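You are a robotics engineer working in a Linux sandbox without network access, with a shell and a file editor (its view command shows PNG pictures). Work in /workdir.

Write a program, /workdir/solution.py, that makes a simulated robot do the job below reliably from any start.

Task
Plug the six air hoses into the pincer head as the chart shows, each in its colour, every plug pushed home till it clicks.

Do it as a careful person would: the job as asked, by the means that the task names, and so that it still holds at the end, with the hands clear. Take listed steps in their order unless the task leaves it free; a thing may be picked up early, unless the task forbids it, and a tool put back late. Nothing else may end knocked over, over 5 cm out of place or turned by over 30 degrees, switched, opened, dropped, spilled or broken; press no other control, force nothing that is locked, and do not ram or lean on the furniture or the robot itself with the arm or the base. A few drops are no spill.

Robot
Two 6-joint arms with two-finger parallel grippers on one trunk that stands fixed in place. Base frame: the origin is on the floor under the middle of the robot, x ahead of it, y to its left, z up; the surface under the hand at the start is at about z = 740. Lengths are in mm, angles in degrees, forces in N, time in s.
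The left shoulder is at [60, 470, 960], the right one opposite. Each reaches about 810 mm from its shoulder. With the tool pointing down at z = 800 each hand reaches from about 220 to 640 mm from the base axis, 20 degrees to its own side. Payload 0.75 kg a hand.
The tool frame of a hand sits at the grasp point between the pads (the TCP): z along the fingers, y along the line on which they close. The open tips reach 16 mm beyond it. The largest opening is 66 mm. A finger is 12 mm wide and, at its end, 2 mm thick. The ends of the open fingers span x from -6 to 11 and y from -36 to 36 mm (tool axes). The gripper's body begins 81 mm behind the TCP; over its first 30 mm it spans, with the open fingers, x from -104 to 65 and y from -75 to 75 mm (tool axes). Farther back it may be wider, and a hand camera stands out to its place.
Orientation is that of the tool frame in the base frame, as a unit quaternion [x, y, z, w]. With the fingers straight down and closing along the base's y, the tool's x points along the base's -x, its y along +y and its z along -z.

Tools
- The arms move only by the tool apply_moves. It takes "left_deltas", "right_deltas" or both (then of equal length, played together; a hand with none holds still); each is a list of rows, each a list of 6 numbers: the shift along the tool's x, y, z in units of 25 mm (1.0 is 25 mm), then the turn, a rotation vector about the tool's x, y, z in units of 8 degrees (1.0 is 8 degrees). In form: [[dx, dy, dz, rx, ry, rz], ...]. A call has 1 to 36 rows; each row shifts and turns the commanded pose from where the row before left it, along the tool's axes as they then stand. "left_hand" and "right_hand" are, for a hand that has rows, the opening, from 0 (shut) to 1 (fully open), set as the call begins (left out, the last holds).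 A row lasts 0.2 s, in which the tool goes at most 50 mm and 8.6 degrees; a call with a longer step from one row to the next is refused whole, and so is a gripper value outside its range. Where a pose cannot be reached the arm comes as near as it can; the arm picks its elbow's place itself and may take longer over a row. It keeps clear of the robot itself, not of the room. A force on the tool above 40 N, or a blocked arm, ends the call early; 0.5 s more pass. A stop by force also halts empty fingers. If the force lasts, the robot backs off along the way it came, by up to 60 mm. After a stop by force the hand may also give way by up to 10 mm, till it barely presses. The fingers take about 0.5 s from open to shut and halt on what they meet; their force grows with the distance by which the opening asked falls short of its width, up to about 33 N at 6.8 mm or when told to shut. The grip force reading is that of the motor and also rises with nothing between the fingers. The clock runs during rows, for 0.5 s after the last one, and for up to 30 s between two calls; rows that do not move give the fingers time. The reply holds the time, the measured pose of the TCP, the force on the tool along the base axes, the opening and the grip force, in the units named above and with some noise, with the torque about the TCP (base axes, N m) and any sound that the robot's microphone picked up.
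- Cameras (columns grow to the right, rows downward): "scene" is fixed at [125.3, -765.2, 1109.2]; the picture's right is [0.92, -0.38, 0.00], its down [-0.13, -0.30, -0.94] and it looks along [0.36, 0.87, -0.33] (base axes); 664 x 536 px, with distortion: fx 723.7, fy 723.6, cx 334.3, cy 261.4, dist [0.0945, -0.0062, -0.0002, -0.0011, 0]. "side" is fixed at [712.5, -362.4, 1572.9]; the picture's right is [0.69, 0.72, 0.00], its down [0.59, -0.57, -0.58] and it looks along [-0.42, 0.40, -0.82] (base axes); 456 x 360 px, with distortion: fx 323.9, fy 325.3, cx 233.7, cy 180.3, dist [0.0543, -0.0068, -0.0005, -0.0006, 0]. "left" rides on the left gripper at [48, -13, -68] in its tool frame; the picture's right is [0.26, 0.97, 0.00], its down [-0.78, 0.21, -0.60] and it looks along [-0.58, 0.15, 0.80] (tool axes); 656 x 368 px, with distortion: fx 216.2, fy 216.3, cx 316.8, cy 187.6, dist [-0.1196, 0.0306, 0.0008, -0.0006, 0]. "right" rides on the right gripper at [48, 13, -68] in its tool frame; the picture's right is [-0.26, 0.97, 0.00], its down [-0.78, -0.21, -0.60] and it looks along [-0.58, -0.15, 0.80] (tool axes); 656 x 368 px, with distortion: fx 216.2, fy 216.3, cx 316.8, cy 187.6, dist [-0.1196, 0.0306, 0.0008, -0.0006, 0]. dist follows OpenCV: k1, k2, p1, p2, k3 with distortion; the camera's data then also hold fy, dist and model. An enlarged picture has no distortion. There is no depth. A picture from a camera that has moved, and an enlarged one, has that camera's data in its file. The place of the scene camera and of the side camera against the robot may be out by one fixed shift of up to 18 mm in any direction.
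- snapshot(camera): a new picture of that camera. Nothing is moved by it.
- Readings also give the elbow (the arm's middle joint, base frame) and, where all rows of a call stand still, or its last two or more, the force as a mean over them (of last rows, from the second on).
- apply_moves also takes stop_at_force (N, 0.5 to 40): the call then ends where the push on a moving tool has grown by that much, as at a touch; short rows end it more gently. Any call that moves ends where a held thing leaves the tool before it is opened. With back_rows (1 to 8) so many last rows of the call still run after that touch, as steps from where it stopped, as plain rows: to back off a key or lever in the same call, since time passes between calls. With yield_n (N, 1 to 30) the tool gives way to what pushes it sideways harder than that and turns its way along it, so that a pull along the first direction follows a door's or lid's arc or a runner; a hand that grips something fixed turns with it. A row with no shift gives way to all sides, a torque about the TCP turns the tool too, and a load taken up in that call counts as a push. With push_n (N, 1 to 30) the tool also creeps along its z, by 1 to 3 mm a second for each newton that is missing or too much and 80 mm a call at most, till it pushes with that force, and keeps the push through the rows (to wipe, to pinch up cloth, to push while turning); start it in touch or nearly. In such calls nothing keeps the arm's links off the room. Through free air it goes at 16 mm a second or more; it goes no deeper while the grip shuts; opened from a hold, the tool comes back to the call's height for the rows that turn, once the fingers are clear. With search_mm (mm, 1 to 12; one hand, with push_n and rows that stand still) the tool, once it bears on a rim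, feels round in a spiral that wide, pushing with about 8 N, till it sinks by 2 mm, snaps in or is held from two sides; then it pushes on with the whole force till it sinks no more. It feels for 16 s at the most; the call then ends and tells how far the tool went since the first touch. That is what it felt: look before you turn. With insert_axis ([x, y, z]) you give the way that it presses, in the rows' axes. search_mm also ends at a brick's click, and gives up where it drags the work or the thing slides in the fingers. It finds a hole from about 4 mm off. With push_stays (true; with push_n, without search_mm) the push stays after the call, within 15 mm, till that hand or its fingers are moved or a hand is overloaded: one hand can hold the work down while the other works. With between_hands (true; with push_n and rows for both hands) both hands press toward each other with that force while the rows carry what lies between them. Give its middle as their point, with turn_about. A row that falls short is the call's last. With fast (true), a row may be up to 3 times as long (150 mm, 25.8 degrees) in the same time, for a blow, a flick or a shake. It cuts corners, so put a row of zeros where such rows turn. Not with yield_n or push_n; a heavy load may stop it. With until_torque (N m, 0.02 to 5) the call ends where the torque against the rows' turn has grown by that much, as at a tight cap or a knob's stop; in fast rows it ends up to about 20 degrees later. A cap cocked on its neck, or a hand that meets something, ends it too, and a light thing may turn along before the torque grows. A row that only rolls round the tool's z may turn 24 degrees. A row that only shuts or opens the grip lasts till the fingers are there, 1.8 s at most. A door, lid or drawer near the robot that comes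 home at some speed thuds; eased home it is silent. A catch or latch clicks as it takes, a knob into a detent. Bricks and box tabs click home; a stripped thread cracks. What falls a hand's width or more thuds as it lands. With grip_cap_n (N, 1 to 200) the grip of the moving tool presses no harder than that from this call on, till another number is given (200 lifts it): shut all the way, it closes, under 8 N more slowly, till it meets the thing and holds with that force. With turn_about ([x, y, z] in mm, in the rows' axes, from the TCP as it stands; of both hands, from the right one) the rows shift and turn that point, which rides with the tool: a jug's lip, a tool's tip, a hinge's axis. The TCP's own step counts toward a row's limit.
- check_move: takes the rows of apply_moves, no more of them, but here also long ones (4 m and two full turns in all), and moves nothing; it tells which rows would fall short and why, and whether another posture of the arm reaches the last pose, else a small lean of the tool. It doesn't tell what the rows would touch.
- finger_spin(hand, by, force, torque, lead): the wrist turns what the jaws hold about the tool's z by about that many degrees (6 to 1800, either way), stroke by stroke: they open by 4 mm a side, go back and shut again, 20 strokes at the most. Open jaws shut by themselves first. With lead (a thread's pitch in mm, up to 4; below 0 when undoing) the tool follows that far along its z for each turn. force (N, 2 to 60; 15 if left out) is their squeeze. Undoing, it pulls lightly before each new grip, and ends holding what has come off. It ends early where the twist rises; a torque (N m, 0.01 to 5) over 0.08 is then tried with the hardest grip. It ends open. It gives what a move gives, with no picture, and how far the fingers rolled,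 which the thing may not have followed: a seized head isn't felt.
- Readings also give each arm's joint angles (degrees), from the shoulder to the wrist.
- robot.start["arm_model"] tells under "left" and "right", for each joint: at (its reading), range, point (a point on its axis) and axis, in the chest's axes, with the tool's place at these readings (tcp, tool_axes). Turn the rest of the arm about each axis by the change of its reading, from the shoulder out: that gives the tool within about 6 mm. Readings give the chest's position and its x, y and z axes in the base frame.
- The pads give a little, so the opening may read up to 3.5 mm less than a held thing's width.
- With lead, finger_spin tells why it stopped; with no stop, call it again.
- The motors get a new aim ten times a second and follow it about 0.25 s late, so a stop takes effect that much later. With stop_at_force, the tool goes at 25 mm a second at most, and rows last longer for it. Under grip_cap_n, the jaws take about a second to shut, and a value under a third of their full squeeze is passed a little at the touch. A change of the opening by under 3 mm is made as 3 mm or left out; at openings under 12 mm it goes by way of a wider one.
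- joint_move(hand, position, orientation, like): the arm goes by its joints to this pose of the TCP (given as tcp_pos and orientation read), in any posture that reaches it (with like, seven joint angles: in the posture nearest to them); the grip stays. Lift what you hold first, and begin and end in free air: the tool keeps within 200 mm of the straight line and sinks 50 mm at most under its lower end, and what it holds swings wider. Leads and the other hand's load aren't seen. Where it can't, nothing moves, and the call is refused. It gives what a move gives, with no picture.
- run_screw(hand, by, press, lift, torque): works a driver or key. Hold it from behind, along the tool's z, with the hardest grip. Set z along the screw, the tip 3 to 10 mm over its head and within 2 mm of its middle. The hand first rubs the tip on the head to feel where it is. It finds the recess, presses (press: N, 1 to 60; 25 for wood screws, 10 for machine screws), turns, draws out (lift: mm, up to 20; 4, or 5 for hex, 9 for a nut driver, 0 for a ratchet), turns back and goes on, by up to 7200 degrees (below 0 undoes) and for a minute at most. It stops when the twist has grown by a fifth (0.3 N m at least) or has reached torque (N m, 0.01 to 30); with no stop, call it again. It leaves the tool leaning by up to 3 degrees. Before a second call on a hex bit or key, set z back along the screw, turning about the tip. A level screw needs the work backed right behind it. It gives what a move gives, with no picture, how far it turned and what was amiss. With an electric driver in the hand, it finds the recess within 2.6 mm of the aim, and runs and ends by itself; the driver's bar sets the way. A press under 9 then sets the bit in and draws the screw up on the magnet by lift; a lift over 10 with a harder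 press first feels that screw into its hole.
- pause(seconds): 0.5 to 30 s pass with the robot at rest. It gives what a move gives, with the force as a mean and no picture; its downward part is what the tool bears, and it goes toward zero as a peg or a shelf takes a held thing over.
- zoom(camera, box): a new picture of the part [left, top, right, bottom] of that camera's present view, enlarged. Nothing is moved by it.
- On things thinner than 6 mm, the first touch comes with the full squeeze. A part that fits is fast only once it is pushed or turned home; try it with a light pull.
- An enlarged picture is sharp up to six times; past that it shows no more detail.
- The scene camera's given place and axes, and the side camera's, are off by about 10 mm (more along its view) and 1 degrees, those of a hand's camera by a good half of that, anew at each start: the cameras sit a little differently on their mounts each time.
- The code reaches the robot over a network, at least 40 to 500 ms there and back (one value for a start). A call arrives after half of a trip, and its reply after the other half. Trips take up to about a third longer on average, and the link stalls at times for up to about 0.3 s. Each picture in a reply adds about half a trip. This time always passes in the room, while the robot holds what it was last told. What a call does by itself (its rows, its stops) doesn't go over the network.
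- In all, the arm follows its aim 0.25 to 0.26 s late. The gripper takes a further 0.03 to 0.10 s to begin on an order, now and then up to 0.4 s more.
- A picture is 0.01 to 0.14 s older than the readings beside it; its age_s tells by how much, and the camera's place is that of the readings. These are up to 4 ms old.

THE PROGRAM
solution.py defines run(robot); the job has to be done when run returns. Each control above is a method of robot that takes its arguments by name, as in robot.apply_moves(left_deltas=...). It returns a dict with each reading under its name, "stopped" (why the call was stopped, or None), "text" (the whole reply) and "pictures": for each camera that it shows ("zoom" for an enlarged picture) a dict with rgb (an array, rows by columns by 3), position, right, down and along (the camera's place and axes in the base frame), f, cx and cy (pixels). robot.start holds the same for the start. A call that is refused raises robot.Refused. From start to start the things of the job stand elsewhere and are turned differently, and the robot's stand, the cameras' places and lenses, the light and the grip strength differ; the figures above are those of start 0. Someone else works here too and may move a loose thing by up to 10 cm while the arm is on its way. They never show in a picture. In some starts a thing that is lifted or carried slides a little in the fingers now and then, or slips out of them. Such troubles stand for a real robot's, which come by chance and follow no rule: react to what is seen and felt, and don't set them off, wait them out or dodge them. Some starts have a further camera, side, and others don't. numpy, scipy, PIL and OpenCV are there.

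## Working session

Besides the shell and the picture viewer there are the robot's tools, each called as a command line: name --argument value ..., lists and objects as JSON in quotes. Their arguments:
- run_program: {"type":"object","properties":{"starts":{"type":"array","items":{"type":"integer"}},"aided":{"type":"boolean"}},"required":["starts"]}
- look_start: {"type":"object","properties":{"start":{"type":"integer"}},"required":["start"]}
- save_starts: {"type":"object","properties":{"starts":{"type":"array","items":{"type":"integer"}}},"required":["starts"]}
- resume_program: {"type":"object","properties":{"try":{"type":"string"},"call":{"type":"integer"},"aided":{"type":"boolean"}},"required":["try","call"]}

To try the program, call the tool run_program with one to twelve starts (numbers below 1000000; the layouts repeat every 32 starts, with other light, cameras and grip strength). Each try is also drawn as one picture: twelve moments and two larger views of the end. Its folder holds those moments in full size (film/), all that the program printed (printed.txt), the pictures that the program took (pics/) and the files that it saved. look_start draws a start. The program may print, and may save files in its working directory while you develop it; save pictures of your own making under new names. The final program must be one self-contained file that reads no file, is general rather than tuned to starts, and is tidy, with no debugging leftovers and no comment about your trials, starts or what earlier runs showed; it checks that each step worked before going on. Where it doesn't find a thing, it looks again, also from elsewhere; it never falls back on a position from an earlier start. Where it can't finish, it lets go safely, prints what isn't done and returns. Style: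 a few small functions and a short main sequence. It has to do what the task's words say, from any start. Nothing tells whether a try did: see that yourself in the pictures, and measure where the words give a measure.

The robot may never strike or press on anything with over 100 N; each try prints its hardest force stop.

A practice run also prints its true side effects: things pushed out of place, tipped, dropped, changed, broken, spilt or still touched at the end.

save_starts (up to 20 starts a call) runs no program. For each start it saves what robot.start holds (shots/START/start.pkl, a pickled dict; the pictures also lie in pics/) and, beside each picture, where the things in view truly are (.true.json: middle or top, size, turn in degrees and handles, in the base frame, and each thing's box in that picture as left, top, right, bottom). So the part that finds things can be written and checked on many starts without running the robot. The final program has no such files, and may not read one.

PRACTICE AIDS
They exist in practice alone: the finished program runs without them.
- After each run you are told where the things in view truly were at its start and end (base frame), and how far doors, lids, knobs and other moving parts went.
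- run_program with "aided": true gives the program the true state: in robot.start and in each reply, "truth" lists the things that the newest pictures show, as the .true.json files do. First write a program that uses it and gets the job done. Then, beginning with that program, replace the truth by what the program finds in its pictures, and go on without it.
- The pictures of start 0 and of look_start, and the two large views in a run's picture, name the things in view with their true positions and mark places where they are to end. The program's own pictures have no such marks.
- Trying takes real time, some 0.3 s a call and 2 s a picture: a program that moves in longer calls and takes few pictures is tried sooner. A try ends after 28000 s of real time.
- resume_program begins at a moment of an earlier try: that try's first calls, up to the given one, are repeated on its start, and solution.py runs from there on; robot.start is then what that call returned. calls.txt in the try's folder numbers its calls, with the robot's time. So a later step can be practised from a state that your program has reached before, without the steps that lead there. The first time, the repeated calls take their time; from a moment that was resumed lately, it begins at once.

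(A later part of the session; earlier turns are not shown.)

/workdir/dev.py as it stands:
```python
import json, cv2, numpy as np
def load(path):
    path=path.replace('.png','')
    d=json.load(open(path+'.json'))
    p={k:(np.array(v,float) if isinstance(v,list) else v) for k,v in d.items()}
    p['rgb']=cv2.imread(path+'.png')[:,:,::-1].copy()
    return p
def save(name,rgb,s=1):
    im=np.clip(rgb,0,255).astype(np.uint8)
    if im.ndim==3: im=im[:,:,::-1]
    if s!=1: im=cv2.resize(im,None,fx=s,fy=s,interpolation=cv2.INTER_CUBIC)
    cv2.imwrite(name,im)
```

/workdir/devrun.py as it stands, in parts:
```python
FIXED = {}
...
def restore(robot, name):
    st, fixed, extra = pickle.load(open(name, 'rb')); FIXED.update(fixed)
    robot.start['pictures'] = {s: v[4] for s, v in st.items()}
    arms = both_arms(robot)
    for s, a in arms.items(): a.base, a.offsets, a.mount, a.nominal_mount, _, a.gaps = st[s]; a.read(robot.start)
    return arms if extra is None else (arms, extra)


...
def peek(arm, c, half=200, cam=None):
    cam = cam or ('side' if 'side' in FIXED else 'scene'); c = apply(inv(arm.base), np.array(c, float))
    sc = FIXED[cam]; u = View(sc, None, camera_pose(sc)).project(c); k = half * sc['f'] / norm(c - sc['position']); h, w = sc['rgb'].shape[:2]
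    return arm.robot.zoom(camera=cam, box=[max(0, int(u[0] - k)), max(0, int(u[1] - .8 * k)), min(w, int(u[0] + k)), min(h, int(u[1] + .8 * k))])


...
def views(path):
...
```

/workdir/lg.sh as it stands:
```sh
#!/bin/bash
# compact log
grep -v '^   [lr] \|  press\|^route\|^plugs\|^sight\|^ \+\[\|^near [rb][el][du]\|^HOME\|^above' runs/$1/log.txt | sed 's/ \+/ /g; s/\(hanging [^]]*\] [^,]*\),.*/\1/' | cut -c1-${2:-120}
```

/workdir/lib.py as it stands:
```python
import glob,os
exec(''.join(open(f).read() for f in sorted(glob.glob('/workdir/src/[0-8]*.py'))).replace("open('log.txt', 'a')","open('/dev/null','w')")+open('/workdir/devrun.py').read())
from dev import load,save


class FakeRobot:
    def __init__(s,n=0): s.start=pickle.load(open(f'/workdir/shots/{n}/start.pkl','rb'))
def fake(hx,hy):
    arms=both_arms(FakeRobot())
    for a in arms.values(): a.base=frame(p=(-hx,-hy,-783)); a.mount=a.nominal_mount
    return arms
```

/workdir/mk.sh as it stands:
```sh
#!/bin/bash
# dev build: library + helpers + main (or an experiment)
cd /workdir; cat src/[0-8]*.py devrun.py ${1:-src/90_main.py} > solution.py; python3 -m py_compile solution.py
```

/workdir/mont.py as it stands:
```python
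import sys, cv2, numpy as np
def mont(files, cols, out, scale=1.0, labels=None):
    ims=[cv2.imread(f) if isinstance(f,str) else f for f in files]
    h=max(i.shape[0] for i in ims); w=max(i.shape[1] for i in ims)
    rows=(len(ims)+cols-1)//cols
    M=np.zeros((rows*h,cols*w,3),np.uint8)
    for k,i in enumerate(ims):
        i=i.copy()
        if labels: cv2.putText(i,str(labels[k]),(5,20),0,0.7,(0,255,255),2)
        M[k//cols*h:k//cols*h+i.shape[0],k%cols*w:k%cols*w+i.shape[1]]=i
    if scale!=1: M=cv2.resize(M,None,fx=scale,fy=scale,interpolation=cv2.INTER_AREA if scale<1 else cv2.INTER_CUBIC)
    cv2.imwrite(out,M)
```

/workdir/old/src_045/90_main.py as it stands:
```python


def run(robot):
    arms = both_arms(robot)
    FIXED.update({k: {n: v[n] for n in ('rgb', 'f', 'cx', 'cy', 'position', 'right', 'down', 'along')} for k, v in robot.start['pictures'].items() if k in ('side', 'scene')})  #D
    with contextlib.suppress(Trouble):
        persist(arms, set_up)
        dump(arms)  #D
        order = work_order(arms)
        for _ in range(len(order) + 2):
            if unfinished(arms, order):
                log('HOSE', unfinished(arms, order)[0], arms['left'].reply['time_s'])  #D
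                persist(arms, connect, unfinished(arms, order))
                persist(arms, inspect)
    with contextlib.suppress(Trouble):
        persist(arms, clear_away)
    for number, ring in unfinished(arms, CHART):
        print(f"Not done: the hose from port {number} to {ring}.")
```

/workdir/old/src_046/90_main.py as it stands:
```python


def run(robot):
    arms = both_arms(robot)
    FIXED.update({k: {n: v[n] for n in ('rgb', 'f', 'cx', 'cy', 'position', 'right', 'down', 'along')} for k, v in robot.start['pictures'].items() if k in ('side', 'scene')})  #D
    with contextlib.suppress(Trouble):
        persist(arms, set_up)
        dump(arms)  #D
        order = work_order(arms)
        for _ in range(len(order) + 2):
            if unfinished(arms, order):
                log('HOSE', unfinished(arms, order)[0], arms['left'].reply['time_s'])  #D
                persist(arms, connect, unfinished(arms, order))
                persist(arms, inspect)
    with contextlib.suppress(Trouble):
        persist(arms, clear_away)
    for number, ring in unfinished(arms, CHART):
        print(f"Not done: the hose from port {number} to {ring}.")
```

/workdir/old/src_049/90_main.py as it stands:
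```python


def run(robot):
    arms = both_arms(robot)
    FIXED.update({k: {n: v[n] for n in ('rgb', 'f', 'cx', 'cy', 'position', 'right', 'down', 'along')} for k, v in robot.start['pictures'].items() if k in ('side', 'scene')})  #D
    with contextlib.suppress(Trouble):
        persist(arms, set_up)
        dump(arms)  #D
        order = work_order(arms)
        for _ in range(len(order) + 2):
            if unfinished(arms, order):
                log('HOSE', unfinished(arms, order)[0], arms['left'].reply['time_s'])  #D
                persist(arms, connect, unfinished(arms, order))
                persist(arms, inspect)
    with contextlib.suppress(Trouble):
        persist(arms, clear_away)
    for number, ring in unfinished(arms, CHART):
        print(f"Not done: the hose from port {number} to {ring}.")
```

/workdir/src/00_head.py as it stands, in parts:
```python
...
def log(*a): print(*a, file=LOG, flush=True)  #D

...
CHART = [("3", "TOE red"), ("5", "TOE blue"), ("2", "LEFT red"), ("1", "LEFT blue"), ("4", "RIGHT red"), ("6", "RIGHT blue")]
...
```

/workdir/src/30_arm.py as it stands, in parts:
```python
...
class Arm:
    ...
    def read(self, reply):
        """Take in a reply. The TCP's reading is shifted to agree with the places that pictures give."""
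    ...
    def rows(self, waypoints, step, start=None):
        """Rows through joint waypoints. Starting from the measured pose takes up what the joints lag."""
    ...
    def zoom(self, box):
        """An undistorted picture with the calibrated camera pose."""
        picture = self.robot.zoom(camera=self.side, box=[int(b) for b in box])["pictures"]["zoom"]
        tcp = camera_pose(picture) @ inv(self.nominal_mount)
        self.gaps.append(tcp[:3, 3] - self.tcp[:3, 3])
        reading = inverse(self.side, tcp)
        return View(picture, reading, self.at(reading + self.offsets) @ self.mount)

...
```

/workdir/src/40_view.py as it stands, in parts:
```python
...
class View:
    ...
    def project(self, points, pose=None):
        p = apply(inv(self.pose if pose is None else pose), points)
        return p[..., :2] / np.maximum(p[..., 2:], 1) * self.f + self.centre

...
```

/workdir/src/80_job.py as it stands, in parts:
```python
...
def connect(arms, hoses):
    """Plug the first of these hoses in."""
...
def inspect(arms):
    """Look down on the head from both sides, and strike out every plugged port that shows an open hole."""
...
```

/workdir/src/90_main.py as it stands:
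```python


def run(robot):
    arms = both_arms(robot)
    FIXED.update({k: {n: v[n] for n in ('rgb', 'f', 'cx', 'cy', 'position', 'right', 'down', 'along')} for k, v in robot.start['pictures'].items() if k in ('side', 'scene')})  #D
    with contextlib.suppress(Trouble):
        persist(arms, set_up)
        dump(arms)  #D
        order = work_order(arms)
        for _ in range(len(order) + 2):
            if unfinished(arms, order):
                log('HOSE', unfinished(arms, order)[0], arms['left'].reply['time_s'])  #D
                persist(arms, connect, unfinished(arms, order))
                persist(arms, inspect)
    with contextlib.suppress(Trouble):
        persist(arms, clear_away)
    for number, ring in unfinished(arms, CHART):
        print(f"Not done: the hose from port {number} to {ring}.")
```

```bash
cd /workdir && grep -n "press" runs/057_start113/log.txt | awk '{printf "%s:%s/%s ", $1,$3,$5} END{print ""}' | fold -w 200 | head -30; cat kv.py | head -20; python3 - <<'EOF'
from lib import *
v=views('057_start113'); print([(i,x[0]) for i,x in enumerate(v) if x[0] in('above','stands','inspect')])
EOF
```

```text
87::4/1.9 89::0/1.9 91::8/2.3 93::12/3.5 95::0/3.4 115::4/1.8 117::0/1.9 119::8/2.5 121::0/2.4 140::8/1.7 142::14/3.1 144::19/7.3 146::0/6.7 163::8/1.8 165::14/3.7 167::19/8.0 169::0/5.5 223::4/2.0 22
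5::0/2.0 227::8/2.7 229::12/4.2 231::0/3.9 252::4/1.3 254::0/1.3 256::8/2.2 258::0/2.1 278::8/1.2 280::14/3.3 282::19/3.7 284::23/7.7 286::0/6.9 302::8/2.5 304::14/4.1 306::19/8.3 308::0/6.8 363::4/1.
4 365::0/1.4 367::8/2.9 369::0/2.9 389::4/1.5 391::0/1.5 393::8/3.4 395::0/3.3 413::8/1.6 415::14/2.3 417::19/4.2 419::23/4.4 421::25/4.7 423::26/7.4 425::0/6.2 440::8/1.7 442::14/2.4 444::19/4.6 446:
:23/4.7 448::25/4.7 450::26/5.5 452::28/5.7 454::30/5.8 456::32/5.8 458::0/3.4 470::-6/-0.3 472::-10/-0.7 474::-14/-1.4 476::-18/-2.2 478::-22/-34.8 480::0/-22.9 527::-6/-0.2 529::-10/-0.0 531::-14/-0
.6 533::-18/-1.5 535::-22/-2.4 537::-26/-4.0 539::-30/-5.6 541::0/-5.4 555::-6/-0.2 557::-10/-0.4 559::-14/-1.2 561::-18/-3.2 563::-22/-33.0 565::0/-21.5 593::4/2.0 595::0/2.1 597::8/2.7 599::12/4.5 6
01::0/4.2 620::4/1.1 622::0/1.1 624::8/2.3 626::12/3.2 628::0/3.2 647::8/2.5 649::14/3.7 651::19/5.3 653::23/6.0 655::25/8.7 657::0/6.7 673::8/2.3 675::14/4.0 677::19/9.1 679::0/6.7 736::4/1.7 738::0/
1.7 740::8/2.7 742::0/2.6 764::4/1.4 766::0/1.4 768::8/2.7 770::12/4.1 772::0/4.0 791::8/2.2 793::14/3.6 795::19/4.3 797::23/4.4 799::25/4.8 801::26/4.9 803::28/5.0 805::30/5.1 807::32/5.1 809::0/3.2 
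823::-6/-0.1 825::-10/-1.6 827::-14/-2.0 829::-18/-2.8 831::-22/-4.8 833::-26/-41.8 835::0/-31.9 875::4/2.4 877::0/2.4 879::8/2.5 881::0/2.5 899::8/1.9 901::14/3.3 903::19/4.0 905::23/5.6 907::25/5.6 
909::26/5.3 911::28/5.4 913::30/5.4 915::32/5.4 917::0/2.8 931::-6/-0.1 933::-10/-0.4 935::-14/-1.5 937::-18/-3.8 939::-22/-33.6 941::0/-23.9 975::4/2.6 977::0/2.7 979::8/2.5 981::12/3.6 983::0/3.5 10
02::8/2.4 1004::14/3.3 1006::19/3.7 1008::23/4.6 1010::25/5.6 1012::26/5.5 1014::28/5.5 1016::30/5.7 1018::0/2.6 1030::-6/-0.1 1032::-10/-0.3 1034::-14/-0.6 1036::-18/-1.3 1038::-22/-2.2 1040::-26/-3.
7 1042::-30/-48.7 1044::0/-39.5 1080::4/1.9 1082::0/1.9 1084::8/3.1 1086::12/4.8 1088::0/4.7 1106::8/1.6 1108::14/3.3 1110::19/4.2 1112::23/5.4 1114::25/5.4 1116::26/5.5 1118::28/5.5 1120::30/5.5 1137
::8/1.9 1139::14/3.6 1141::19/3.9 1143::23/4.7 1145::25/5.2 1147::26/5.7 1149::28/5.7 1151::30/5.9 1153::0/2.3 1165::-6/-0.1 1167::-10/-1.3 1169::-14/-1.7 1171::-18/-2.2 1173::-22/-4.0 1175::-26/-39.8
 1177::0/-29.4 1216::4/1.9 1218::0/2.1 1220::8/2.4 1222::0/2.3 1240::8/2.3 1242::14/3.8 1244::19/4.8 1246::23/5.9 1248::25/5.7 1250::26/5.9 1252::28/5.9 1254::30/6.0 1256::32/6.1 1258::0/3.3 1271::-6/
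-0.2 1273::-10/-1.0 1275::-14/-2.5 1277::-18/-24.7 1279::0/-15.2 1314::4/2.5 1316::0/2.5 1318::8/2.6 1320::12/4.2 1322::0/4.2 1341::8/1.8 1343::14/2.4 1345::19/3.4 1347::23/4.5 1349::25/4.6 1351::26/4
.5 1353::28/4.5 1355::30/4.6 1357::32/4.6 1359::0/1.3 1371::-6/-0.2 1373::-10/-0.4 1375::-14/-0.7 1377::-18/-1.8 1379::-22/-3.5 1381::-26/-40.0 1383::0/-31.4 1419::4/2.1 1421::0/2.2 1423::8/2.9 1425::
0/2.8 1444::8/0.4 1446::14/0.7 1448::19/2.2 1450::23/3.0 1452::25/4.1 1454::26/4.0 1456::28/3.9 1458::30/4.0 1460::32/4.1 1462::0/1.6 1474::-6/-0.1 1476::-10/-0.4 1478::-14/-0.7 1480::-18/-1.5 1482::-
22/-3.3 1484::-26/-38.9 1486::0/-29.5 
# kv.py cols run:tag:index ... : kept views
import sys,cv2,numpy as np
from lib import *
from mont import mont
ims=[];names=[]
for a in sys.argv[2:]:
    r,tag,idx=a.split(':'); vs=[v for v in views(r) if v[0]==tag]
    for i in idx.split(','):
        t,v,e=vs[int(i)]; im=v.rgb.copy()
        if tag in('held','near'): im=draw(v,e[0])
        ims.append(im[:,:,::-1].copy()); names.append(f'{r[9:]} {tag}{i}')
cols=int(sys.argv[1]); mont(ims,cols,'v/a.png',min(1,2.4/cols),names)
[(7, 'above'), (8, 'stands'), (11, 'above'), (12, 'stands'), (13, 'inspect'), (14, 'inspect'), (22, 'above'), (23, 'stands'), (26, 'above'), (27, 'stands'), (28, 'inspect'), (29, 'inspect'), (37, 'above'), (38, 'stands'), (41, 'above'), (42, 'stands'), (49, 'above'), (50, 'stands'), (53, 'above'), (54, 'stands'), (55, 'inspect'), (56, 'inspect'), (64, 'above'), (65, 'stands'), (68, 'above'), (69, 'stands'), (72, 'above'), (73, 'stands'), (76, 'above'), (77, 'stands'), (80, 'above'), (81, 'stands'), (84, 'above'), (85, 'stands'), (88, 'above'), (89, 'stands'), (92, 'above'), (93, 'stands')]
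```

```bash
cd /workdir && python3 kv.py 4 057_start113:inspect:0,1,2,4 057_start113:stands:4,9,10,11 057_start113:above:4,9,10,11
```

```text
(no output)
```

View /workdir/v/a.png

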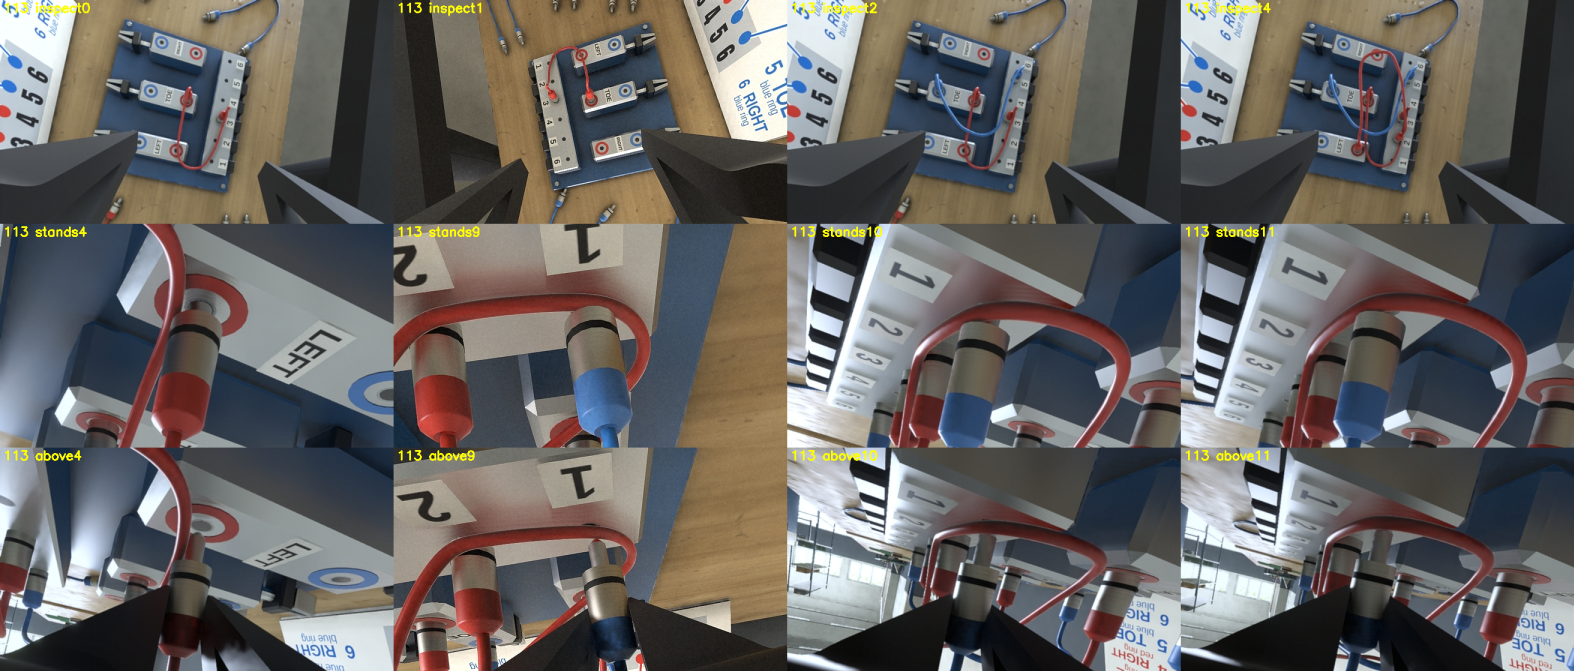

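```bash
cd /workdir && python3 kv.py 4 057_start113:survey:0,1 057_start113:near:0 057_start113:hang:0,1 057_start113:held:0,1,2,3 057_start113:stands:0,1; ls runs/057_start113; ls *.py | tr '\n' ' '
```

```text
calls.txt
film
film.png
log.txt
pics
printed.txt
solution.py
st.pkl
views.pks
base.py cal0.py dev.py devrun.py e.py e_full.py e_hook.py e_res.py e_snag.py e_snag2.py e_tmp.py entry.py exp0.py fin.py kin.py kv.py lag.py last.py lib.py m1.py mont.py pairs.py pk.py plan_test.py plot.py pushes.py ring.py seq.py show.py solution.py t.py t10.py t11.py t12.py t2.py t3.py t4.py t5.py t6.py t7.py t8.py t9.py t_reach.py truth.py vis0.py vis1.py 
```

View /workdir/v/a.png

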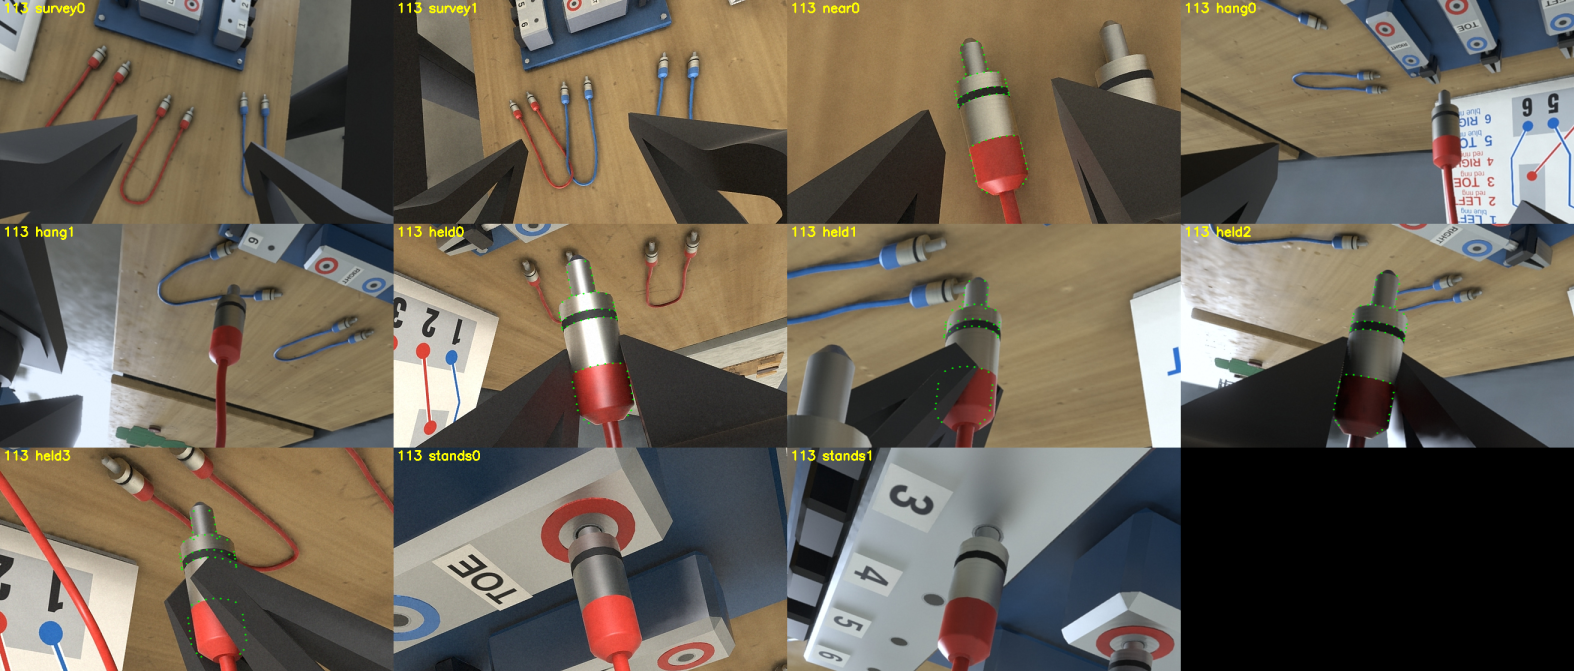

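```bash
cd /workdir && head -30 pairs.py; ls runs/046_start61/pics | head -12; ls runs/057_start113/film; grep -n "^HOSE\|^PORT" runs/057_start113/log.txt | head -8; grep -n " 184.5 s\| 268.5 s\| 299.4 s\| 340.3 s\| 371.6 s\| 424.1 s\| 1272.9 s\| 1440.2 s\| 1392.3 s" runs/057_start113/calls.txt
```

```text
from lib import *
import sys
V=[x for x in views(sorted(glob.glob('runs/*/views.pkl'))[-1]) if x[0][-1] in 'oe' and len(x[2])==3 and np.shape(x[2][0])==(4,4)]
hole=PORTS['TOE red']
ims=[]
for tag,v,e in V:
    M,c,d=e; im=draw(v,apply(M,c),M[:3,:3]@d)
    for u in v.project(hole+3.6*np.array([rot(Z,a)@X for a in range(0,360,30)])): cv2.circle(im,tuple((u*16).astype(int)),12,(255,255,0),-1,16,4)
    u=v.project(hole+9*Z).astype(int); u=np.clip(u,[110,110],[656-110,im.shape[0]-110])
    ims.append(cv2.resize(im[u[1]-110:u[1]+110,u[0]-110:u[0]+110],None,fx=1.2,fy=1.2,interpolation=cv2.INTER_CUBIC)[::-1,::-1,::-1])
from mont import mont
mont(ims,6,'v/a.png',1,[t for t,_,_ in V])
000_left.json
000_left.png
000_right.json
000_right.png
000_scene.json
000_scene.png
000_side.json
000_side.png
005_zoom.json
005_zoom.png
007_zoom.json
007_zoom.png
00_0s.png
01_56s.png
02_128s.png
03_222s.png
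04_358s.png
05_558s.png
06_860s.png
07_1069s.png
08_1318s.png
09_1623s.png
10_2107s.png
11_2513s.png
47:HOSE ('3', 'TOE red') 184.5
75:PORT TOE red right 80 4 268.5
102:PORT 3 left -80 7 299.4
130:PORT 3 left -80 7 340.3
153:PORT TOE red right 80 7 371.6
183:HOSE ('5', 'TOE blue') 424.1
212:PORT TOE blue right 80 13 512.4
238:PORT 5 left -30 30 540.5
72:72 184.5 s apply_moves
97:97 268.5 s apply_moves
116:116 299.4 s apply_moves
139:139 340.3 s apply_moves
155:155 371.6 s apply_moves
177:177 424.1 s apply_moves
556:556 1272.9 s apply_moves
604:604 1392.3 s apply_moves
605:605 1392.3 s zoom
630:630 1440.2 s apply_moves
```

```bash
cd /workdir && cat > e_slump.py <<'EOF'


def run(robot):
    arms = restore(robot, '/workdir/runs/057_start113/st.pkl')
    print(list(FIXED))
    def wrap(name):
        old = globals()[name]
        def new(arm, *a, **k):
            r = old(arm, *a, **k)
            for cam in FIXED: peek(arm, [30, 0, 110], 210, cam)
            log('PEEK', name)
            return r
        globals()[name] = new
    for n in ('catch', 'measure', 'feel_for_port', 'let_go', 'shut_behind'): wrap(n)
    connect(arms, CHART)
    inspect(arms)
EOF
./mk.sh e_slump.py
```

```text
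(no output)
```

resume_program --try "057_start113" --call 72

```text
start 113: the program ran to its end; ended at 426 s after 129 calls; force stops 0; side effects: none; picture: runs/058_start113/film.png
truly, at the start (base frame, mm): blue air hose middle [337.0, 259.0, 743.0]; blue hose plug middle [332.0, 158.0, 747.0], turned 10.0 degrees; blue hose plug middle [375.0, 165.0, 747.0], turned 11.0 degrees; red air hose middle [521.0, 307.0, 743.0]; red hose plug middle [474.0, 218.0, 747.0], turned -15.0 degrees; red hose plug middle [516.0, 206.0, 747.0], turned 164.0 degrees; red air hose middle [644.0, 253.0, 743.0]; red hose plug middle [592.0, 167.0, 747.0], turned -18.0 degrees; red hose plug middle [634.0, 153.0, 747.0], turned 161.0 degrees; red air hose middle [407.0, -363.0, 746.0]; red hose plug middle [357.0, -272.0, 747.0], turned -160.0 degrees; red hose plug middle [393.0, -266.0, 747.0], turned -159.0 degrees; blue air hose middle [468.0, -367.0, 744.0]; blue hose plug middle [456.0, -268.0, 747.0], turned 175.0 degrees; blue hose plug middle [498.0, -270.0, 747.0], turned 176.0 degrees; blue air hose middle [617.0, -369.0, 743.0]
truly, at the end (base frame, mm): blue air hose middle [337.0, 259.0, 743.0]; blue hose plug middle [332.0, 158.0, 747.0], turned 10.0 degrees; blue hose plug middle [375.0, 165.0, 747.0], turned 11.0 degrees; red air hose middle [521.0, 307.0, 743.0]; red hose plug middle [474.0, 218.0, 747.0], turned -15.0 degrees; red hose plug middle [516.0, 206.0, 747.0], turned 164.0 degrees; red air hose middle [644.0, 253.0, 743.0]; red hose plug middle [592.0, 167.0, 747.0], turned -18.0 degrees; red hose plug middle [634.0, 153.0, 747.0], turned 161.0 degrees; red air hose middle [472.0, 12.0, 808.0]; red hose plug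 middle [505.0, -50.0, 791.0], turned 79.0 degrees; red hose plug middle [438.0, -30.0, 791.0], turned -51.0 degrees; blue air hose middle [387.0, -296.0, 743.0]; blue hose plug middle [438.0, -213.0, 747.0], turned 123.0 degrees; blue hose plug middle [495.0, -268.0, 747.0], turned -64.0 degrees; blue air hose middle [617.0, -369.0, 743.0]
['scene', 'side']
```

```bash
cd /workdir && ./lg.sh 058_start113; cat > ext.py <<'EOF'
# ext.py run cols [cam] : the zoom pictures of the fixed cameras
import glob,cv2,sys,json,numpy as np
from mont import mont
d=glob.glob('runs/'+sys.argv[1]+'*')[0]
f=sorted(glob.glob(d+'/pics/*zoom.png'),key=lambda x:int(x.split('/')[-1].split('_')[0]))
P=lambda x: np.array(json.load(open(x[:-3]+'json'))['position'])
cam=sys.argv[3] if len(sys.argv)>3 else 'scene'
f=[x for x in f if (P(x)[2]>1450 if cam=='side' else abs(P(x)[1])>600 and P(x)[2]<1450)]
cols=int(sys.argv[2]); W=1600//cols
ims=[cv2.imread(x) for x in f]; ims=[cv2.resize(i,(W,int(W*i.shape[0]/i.shape[1])),interpolation=cv2.INTER_AREA) for i in ims]
mont(ims,cols,'v/a.png',1,[x.split('/')[-1][:4] for x in f])
EOF
python3 ext.py 058 4
```

```text
near right red[ -81.1 -222.7 -36.2]h109p0s0.51 (42, 0)
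shut [ 7.4 -0. 16.9] [7.4 0. 6.7]
hanging [-88.4 50.1 215. ] [red[-82. 87.6 218.6]h-76p-84s0.51
shut [ 8.3 -0. 14. ] [ 7.4 -0. 6.7]
PEEK catch
PORT TOE red right 80 4 267.6
held [ 8.3 0. 16.3] tip [23.5 0.1 30.8] ang 43.6 0.2 [0.3, 0.37, 0.38]
PEEK measure
PEEK feel_for_port
started [-0. -0. -7.4]
PEEK let_go
stands 0.57
PORT 3 left -80 7 298.9
held [ 9.7 0.3 14.1] tip [25.4 0.8 28.1] ang 41.7 1.3 [0.38, 0.39, 0.4]
PEEK measure
PEEK feel_for_port
started [ 0.7 0.4 -6.7]
PEEK let_go
stands 1.18
PORT 3 left -80 7 338.8
PEEK shut_behind
contact [-1.7 -2.3 -1.8]
PEEK let_go
PORT TOE red right 80 7 371.8
PEEK shut_behind
contact [ 1.4 0.8 -0.7]
PEEK let_go
inspect 1.3 1.4 *0.7 2.1 2.2 2.2 2.2 *0.9 2.4 1.7 2.2 2.2
inspect 1.3 1.5 *0.8 2.6 2.8 2.7 1.9 *0.8 2.7 2.6 2.5 2.6
```

View /workdir/v/a.png

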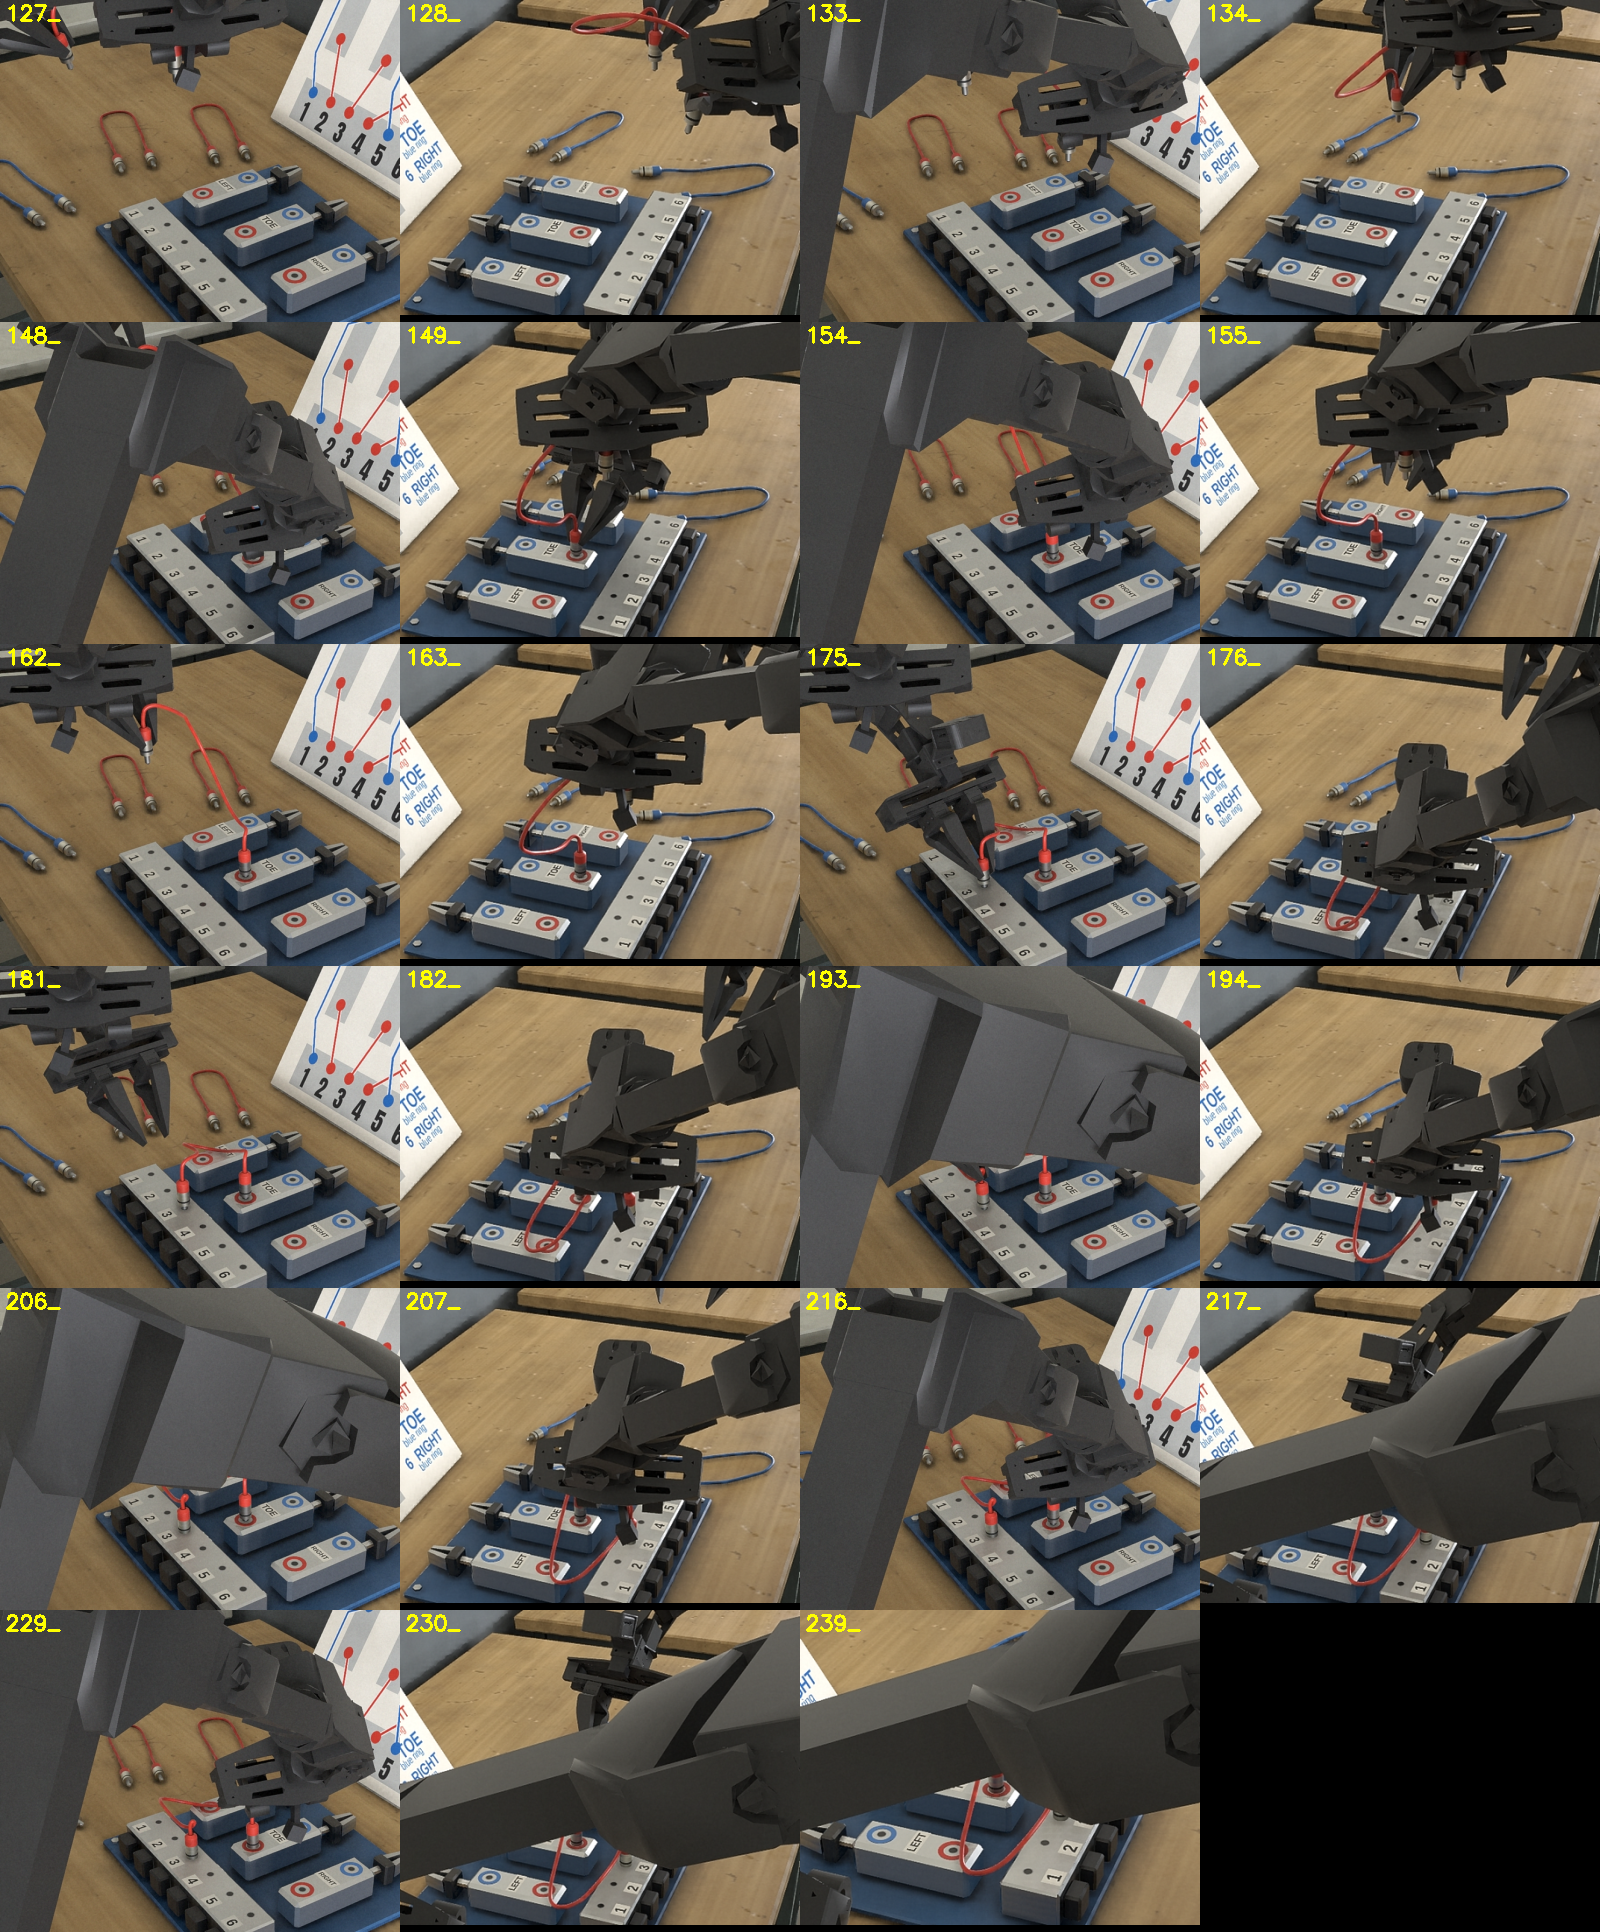

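```bash
cd /workdir && cat > first.py <<'EOF'
# first.py k : inspection view after the k-th hose in all recent tries, with how it was made
import sys,re
from lib import *
from mont import mont
k=int(sys.argv[1]); rows=[]
for d in sorted(sum((glob.glob(f'runs/{r}_*') for r in sys.argv[2:]),[])):
    L=open(d+'/log.txt').read().split('HOSE')
    if len(L)<k+2: continue
    L=L[k+1]; near=re.findall(r'^near (left|right) (\S+\[.*?\])h(-?\d+)\S* \((-?\d+), (-?\d+)\)',L,re.M); ports=re.findall(r'^PORT (.*?) (left|right) (-?\d+)',L,re.M)
    nh=len(re.findall('^hanging',L,re.M))
    key=f"{near[-1][0][0].upper()}{near[-1][3]},{near[-1][4]} h{nh} "+' '.join(f'{p[0][:1]}{p[2]}' for p in ports[:-2])
    vs=[x for x in views(d[5:]) if x[0]=='inspect']
    if len(vs)<2*k+2: continue
    v=vs[2*k+1][1]; c=v.project(np.array([50,0,30.])).astype(int)
    rows.append((key,d[5:].replace('_start','/'),cv2.getRectSubPix(v.rgb,(196,230),(float(c[0]),float(c[1])))[:,:,::-1].copy()))
rows.sort(key=lambda r:r[0])
ims=[]
for key,n,im in rows:
    im=np.vstack([np.zeros((32,196,3),np.uint8),im]); cv2.putText(im,key,(2,12),0,.42,(0,255,255),1,16); cv2.putText(im,n,(2,27),0,.42,(255,255,255),1,16); ims.append(im)
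mont(ims,8,'v/a.png',1,['']*len(ims))
EOF
python3 first.py 0 046 049 057 045
```

```text
(no output)
```

View /workdir/v/a.png

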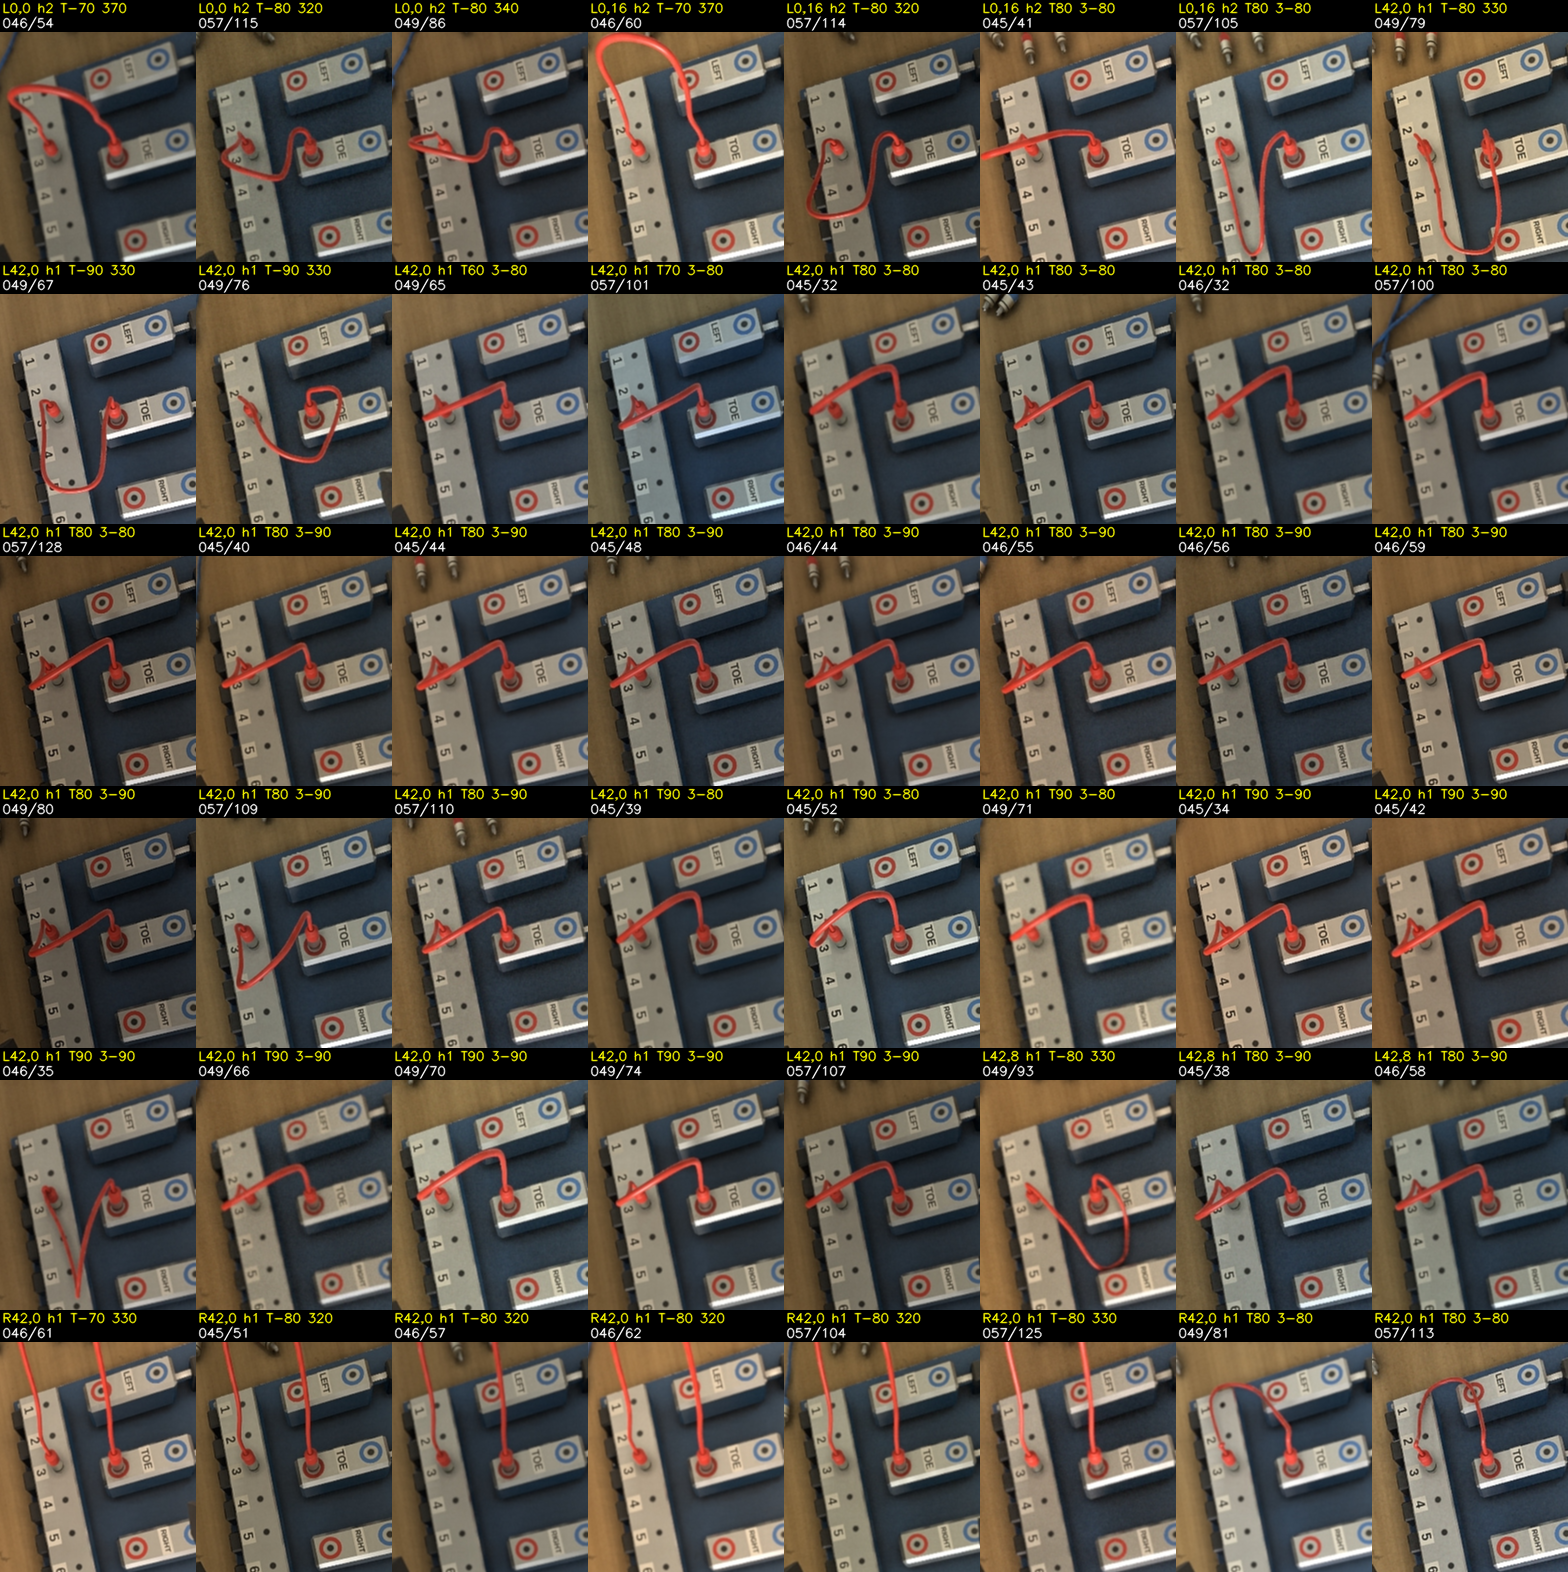

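```bash
cd /workdir && python3 first.py 1 046 049 057 045
```

```text
(no output)
```

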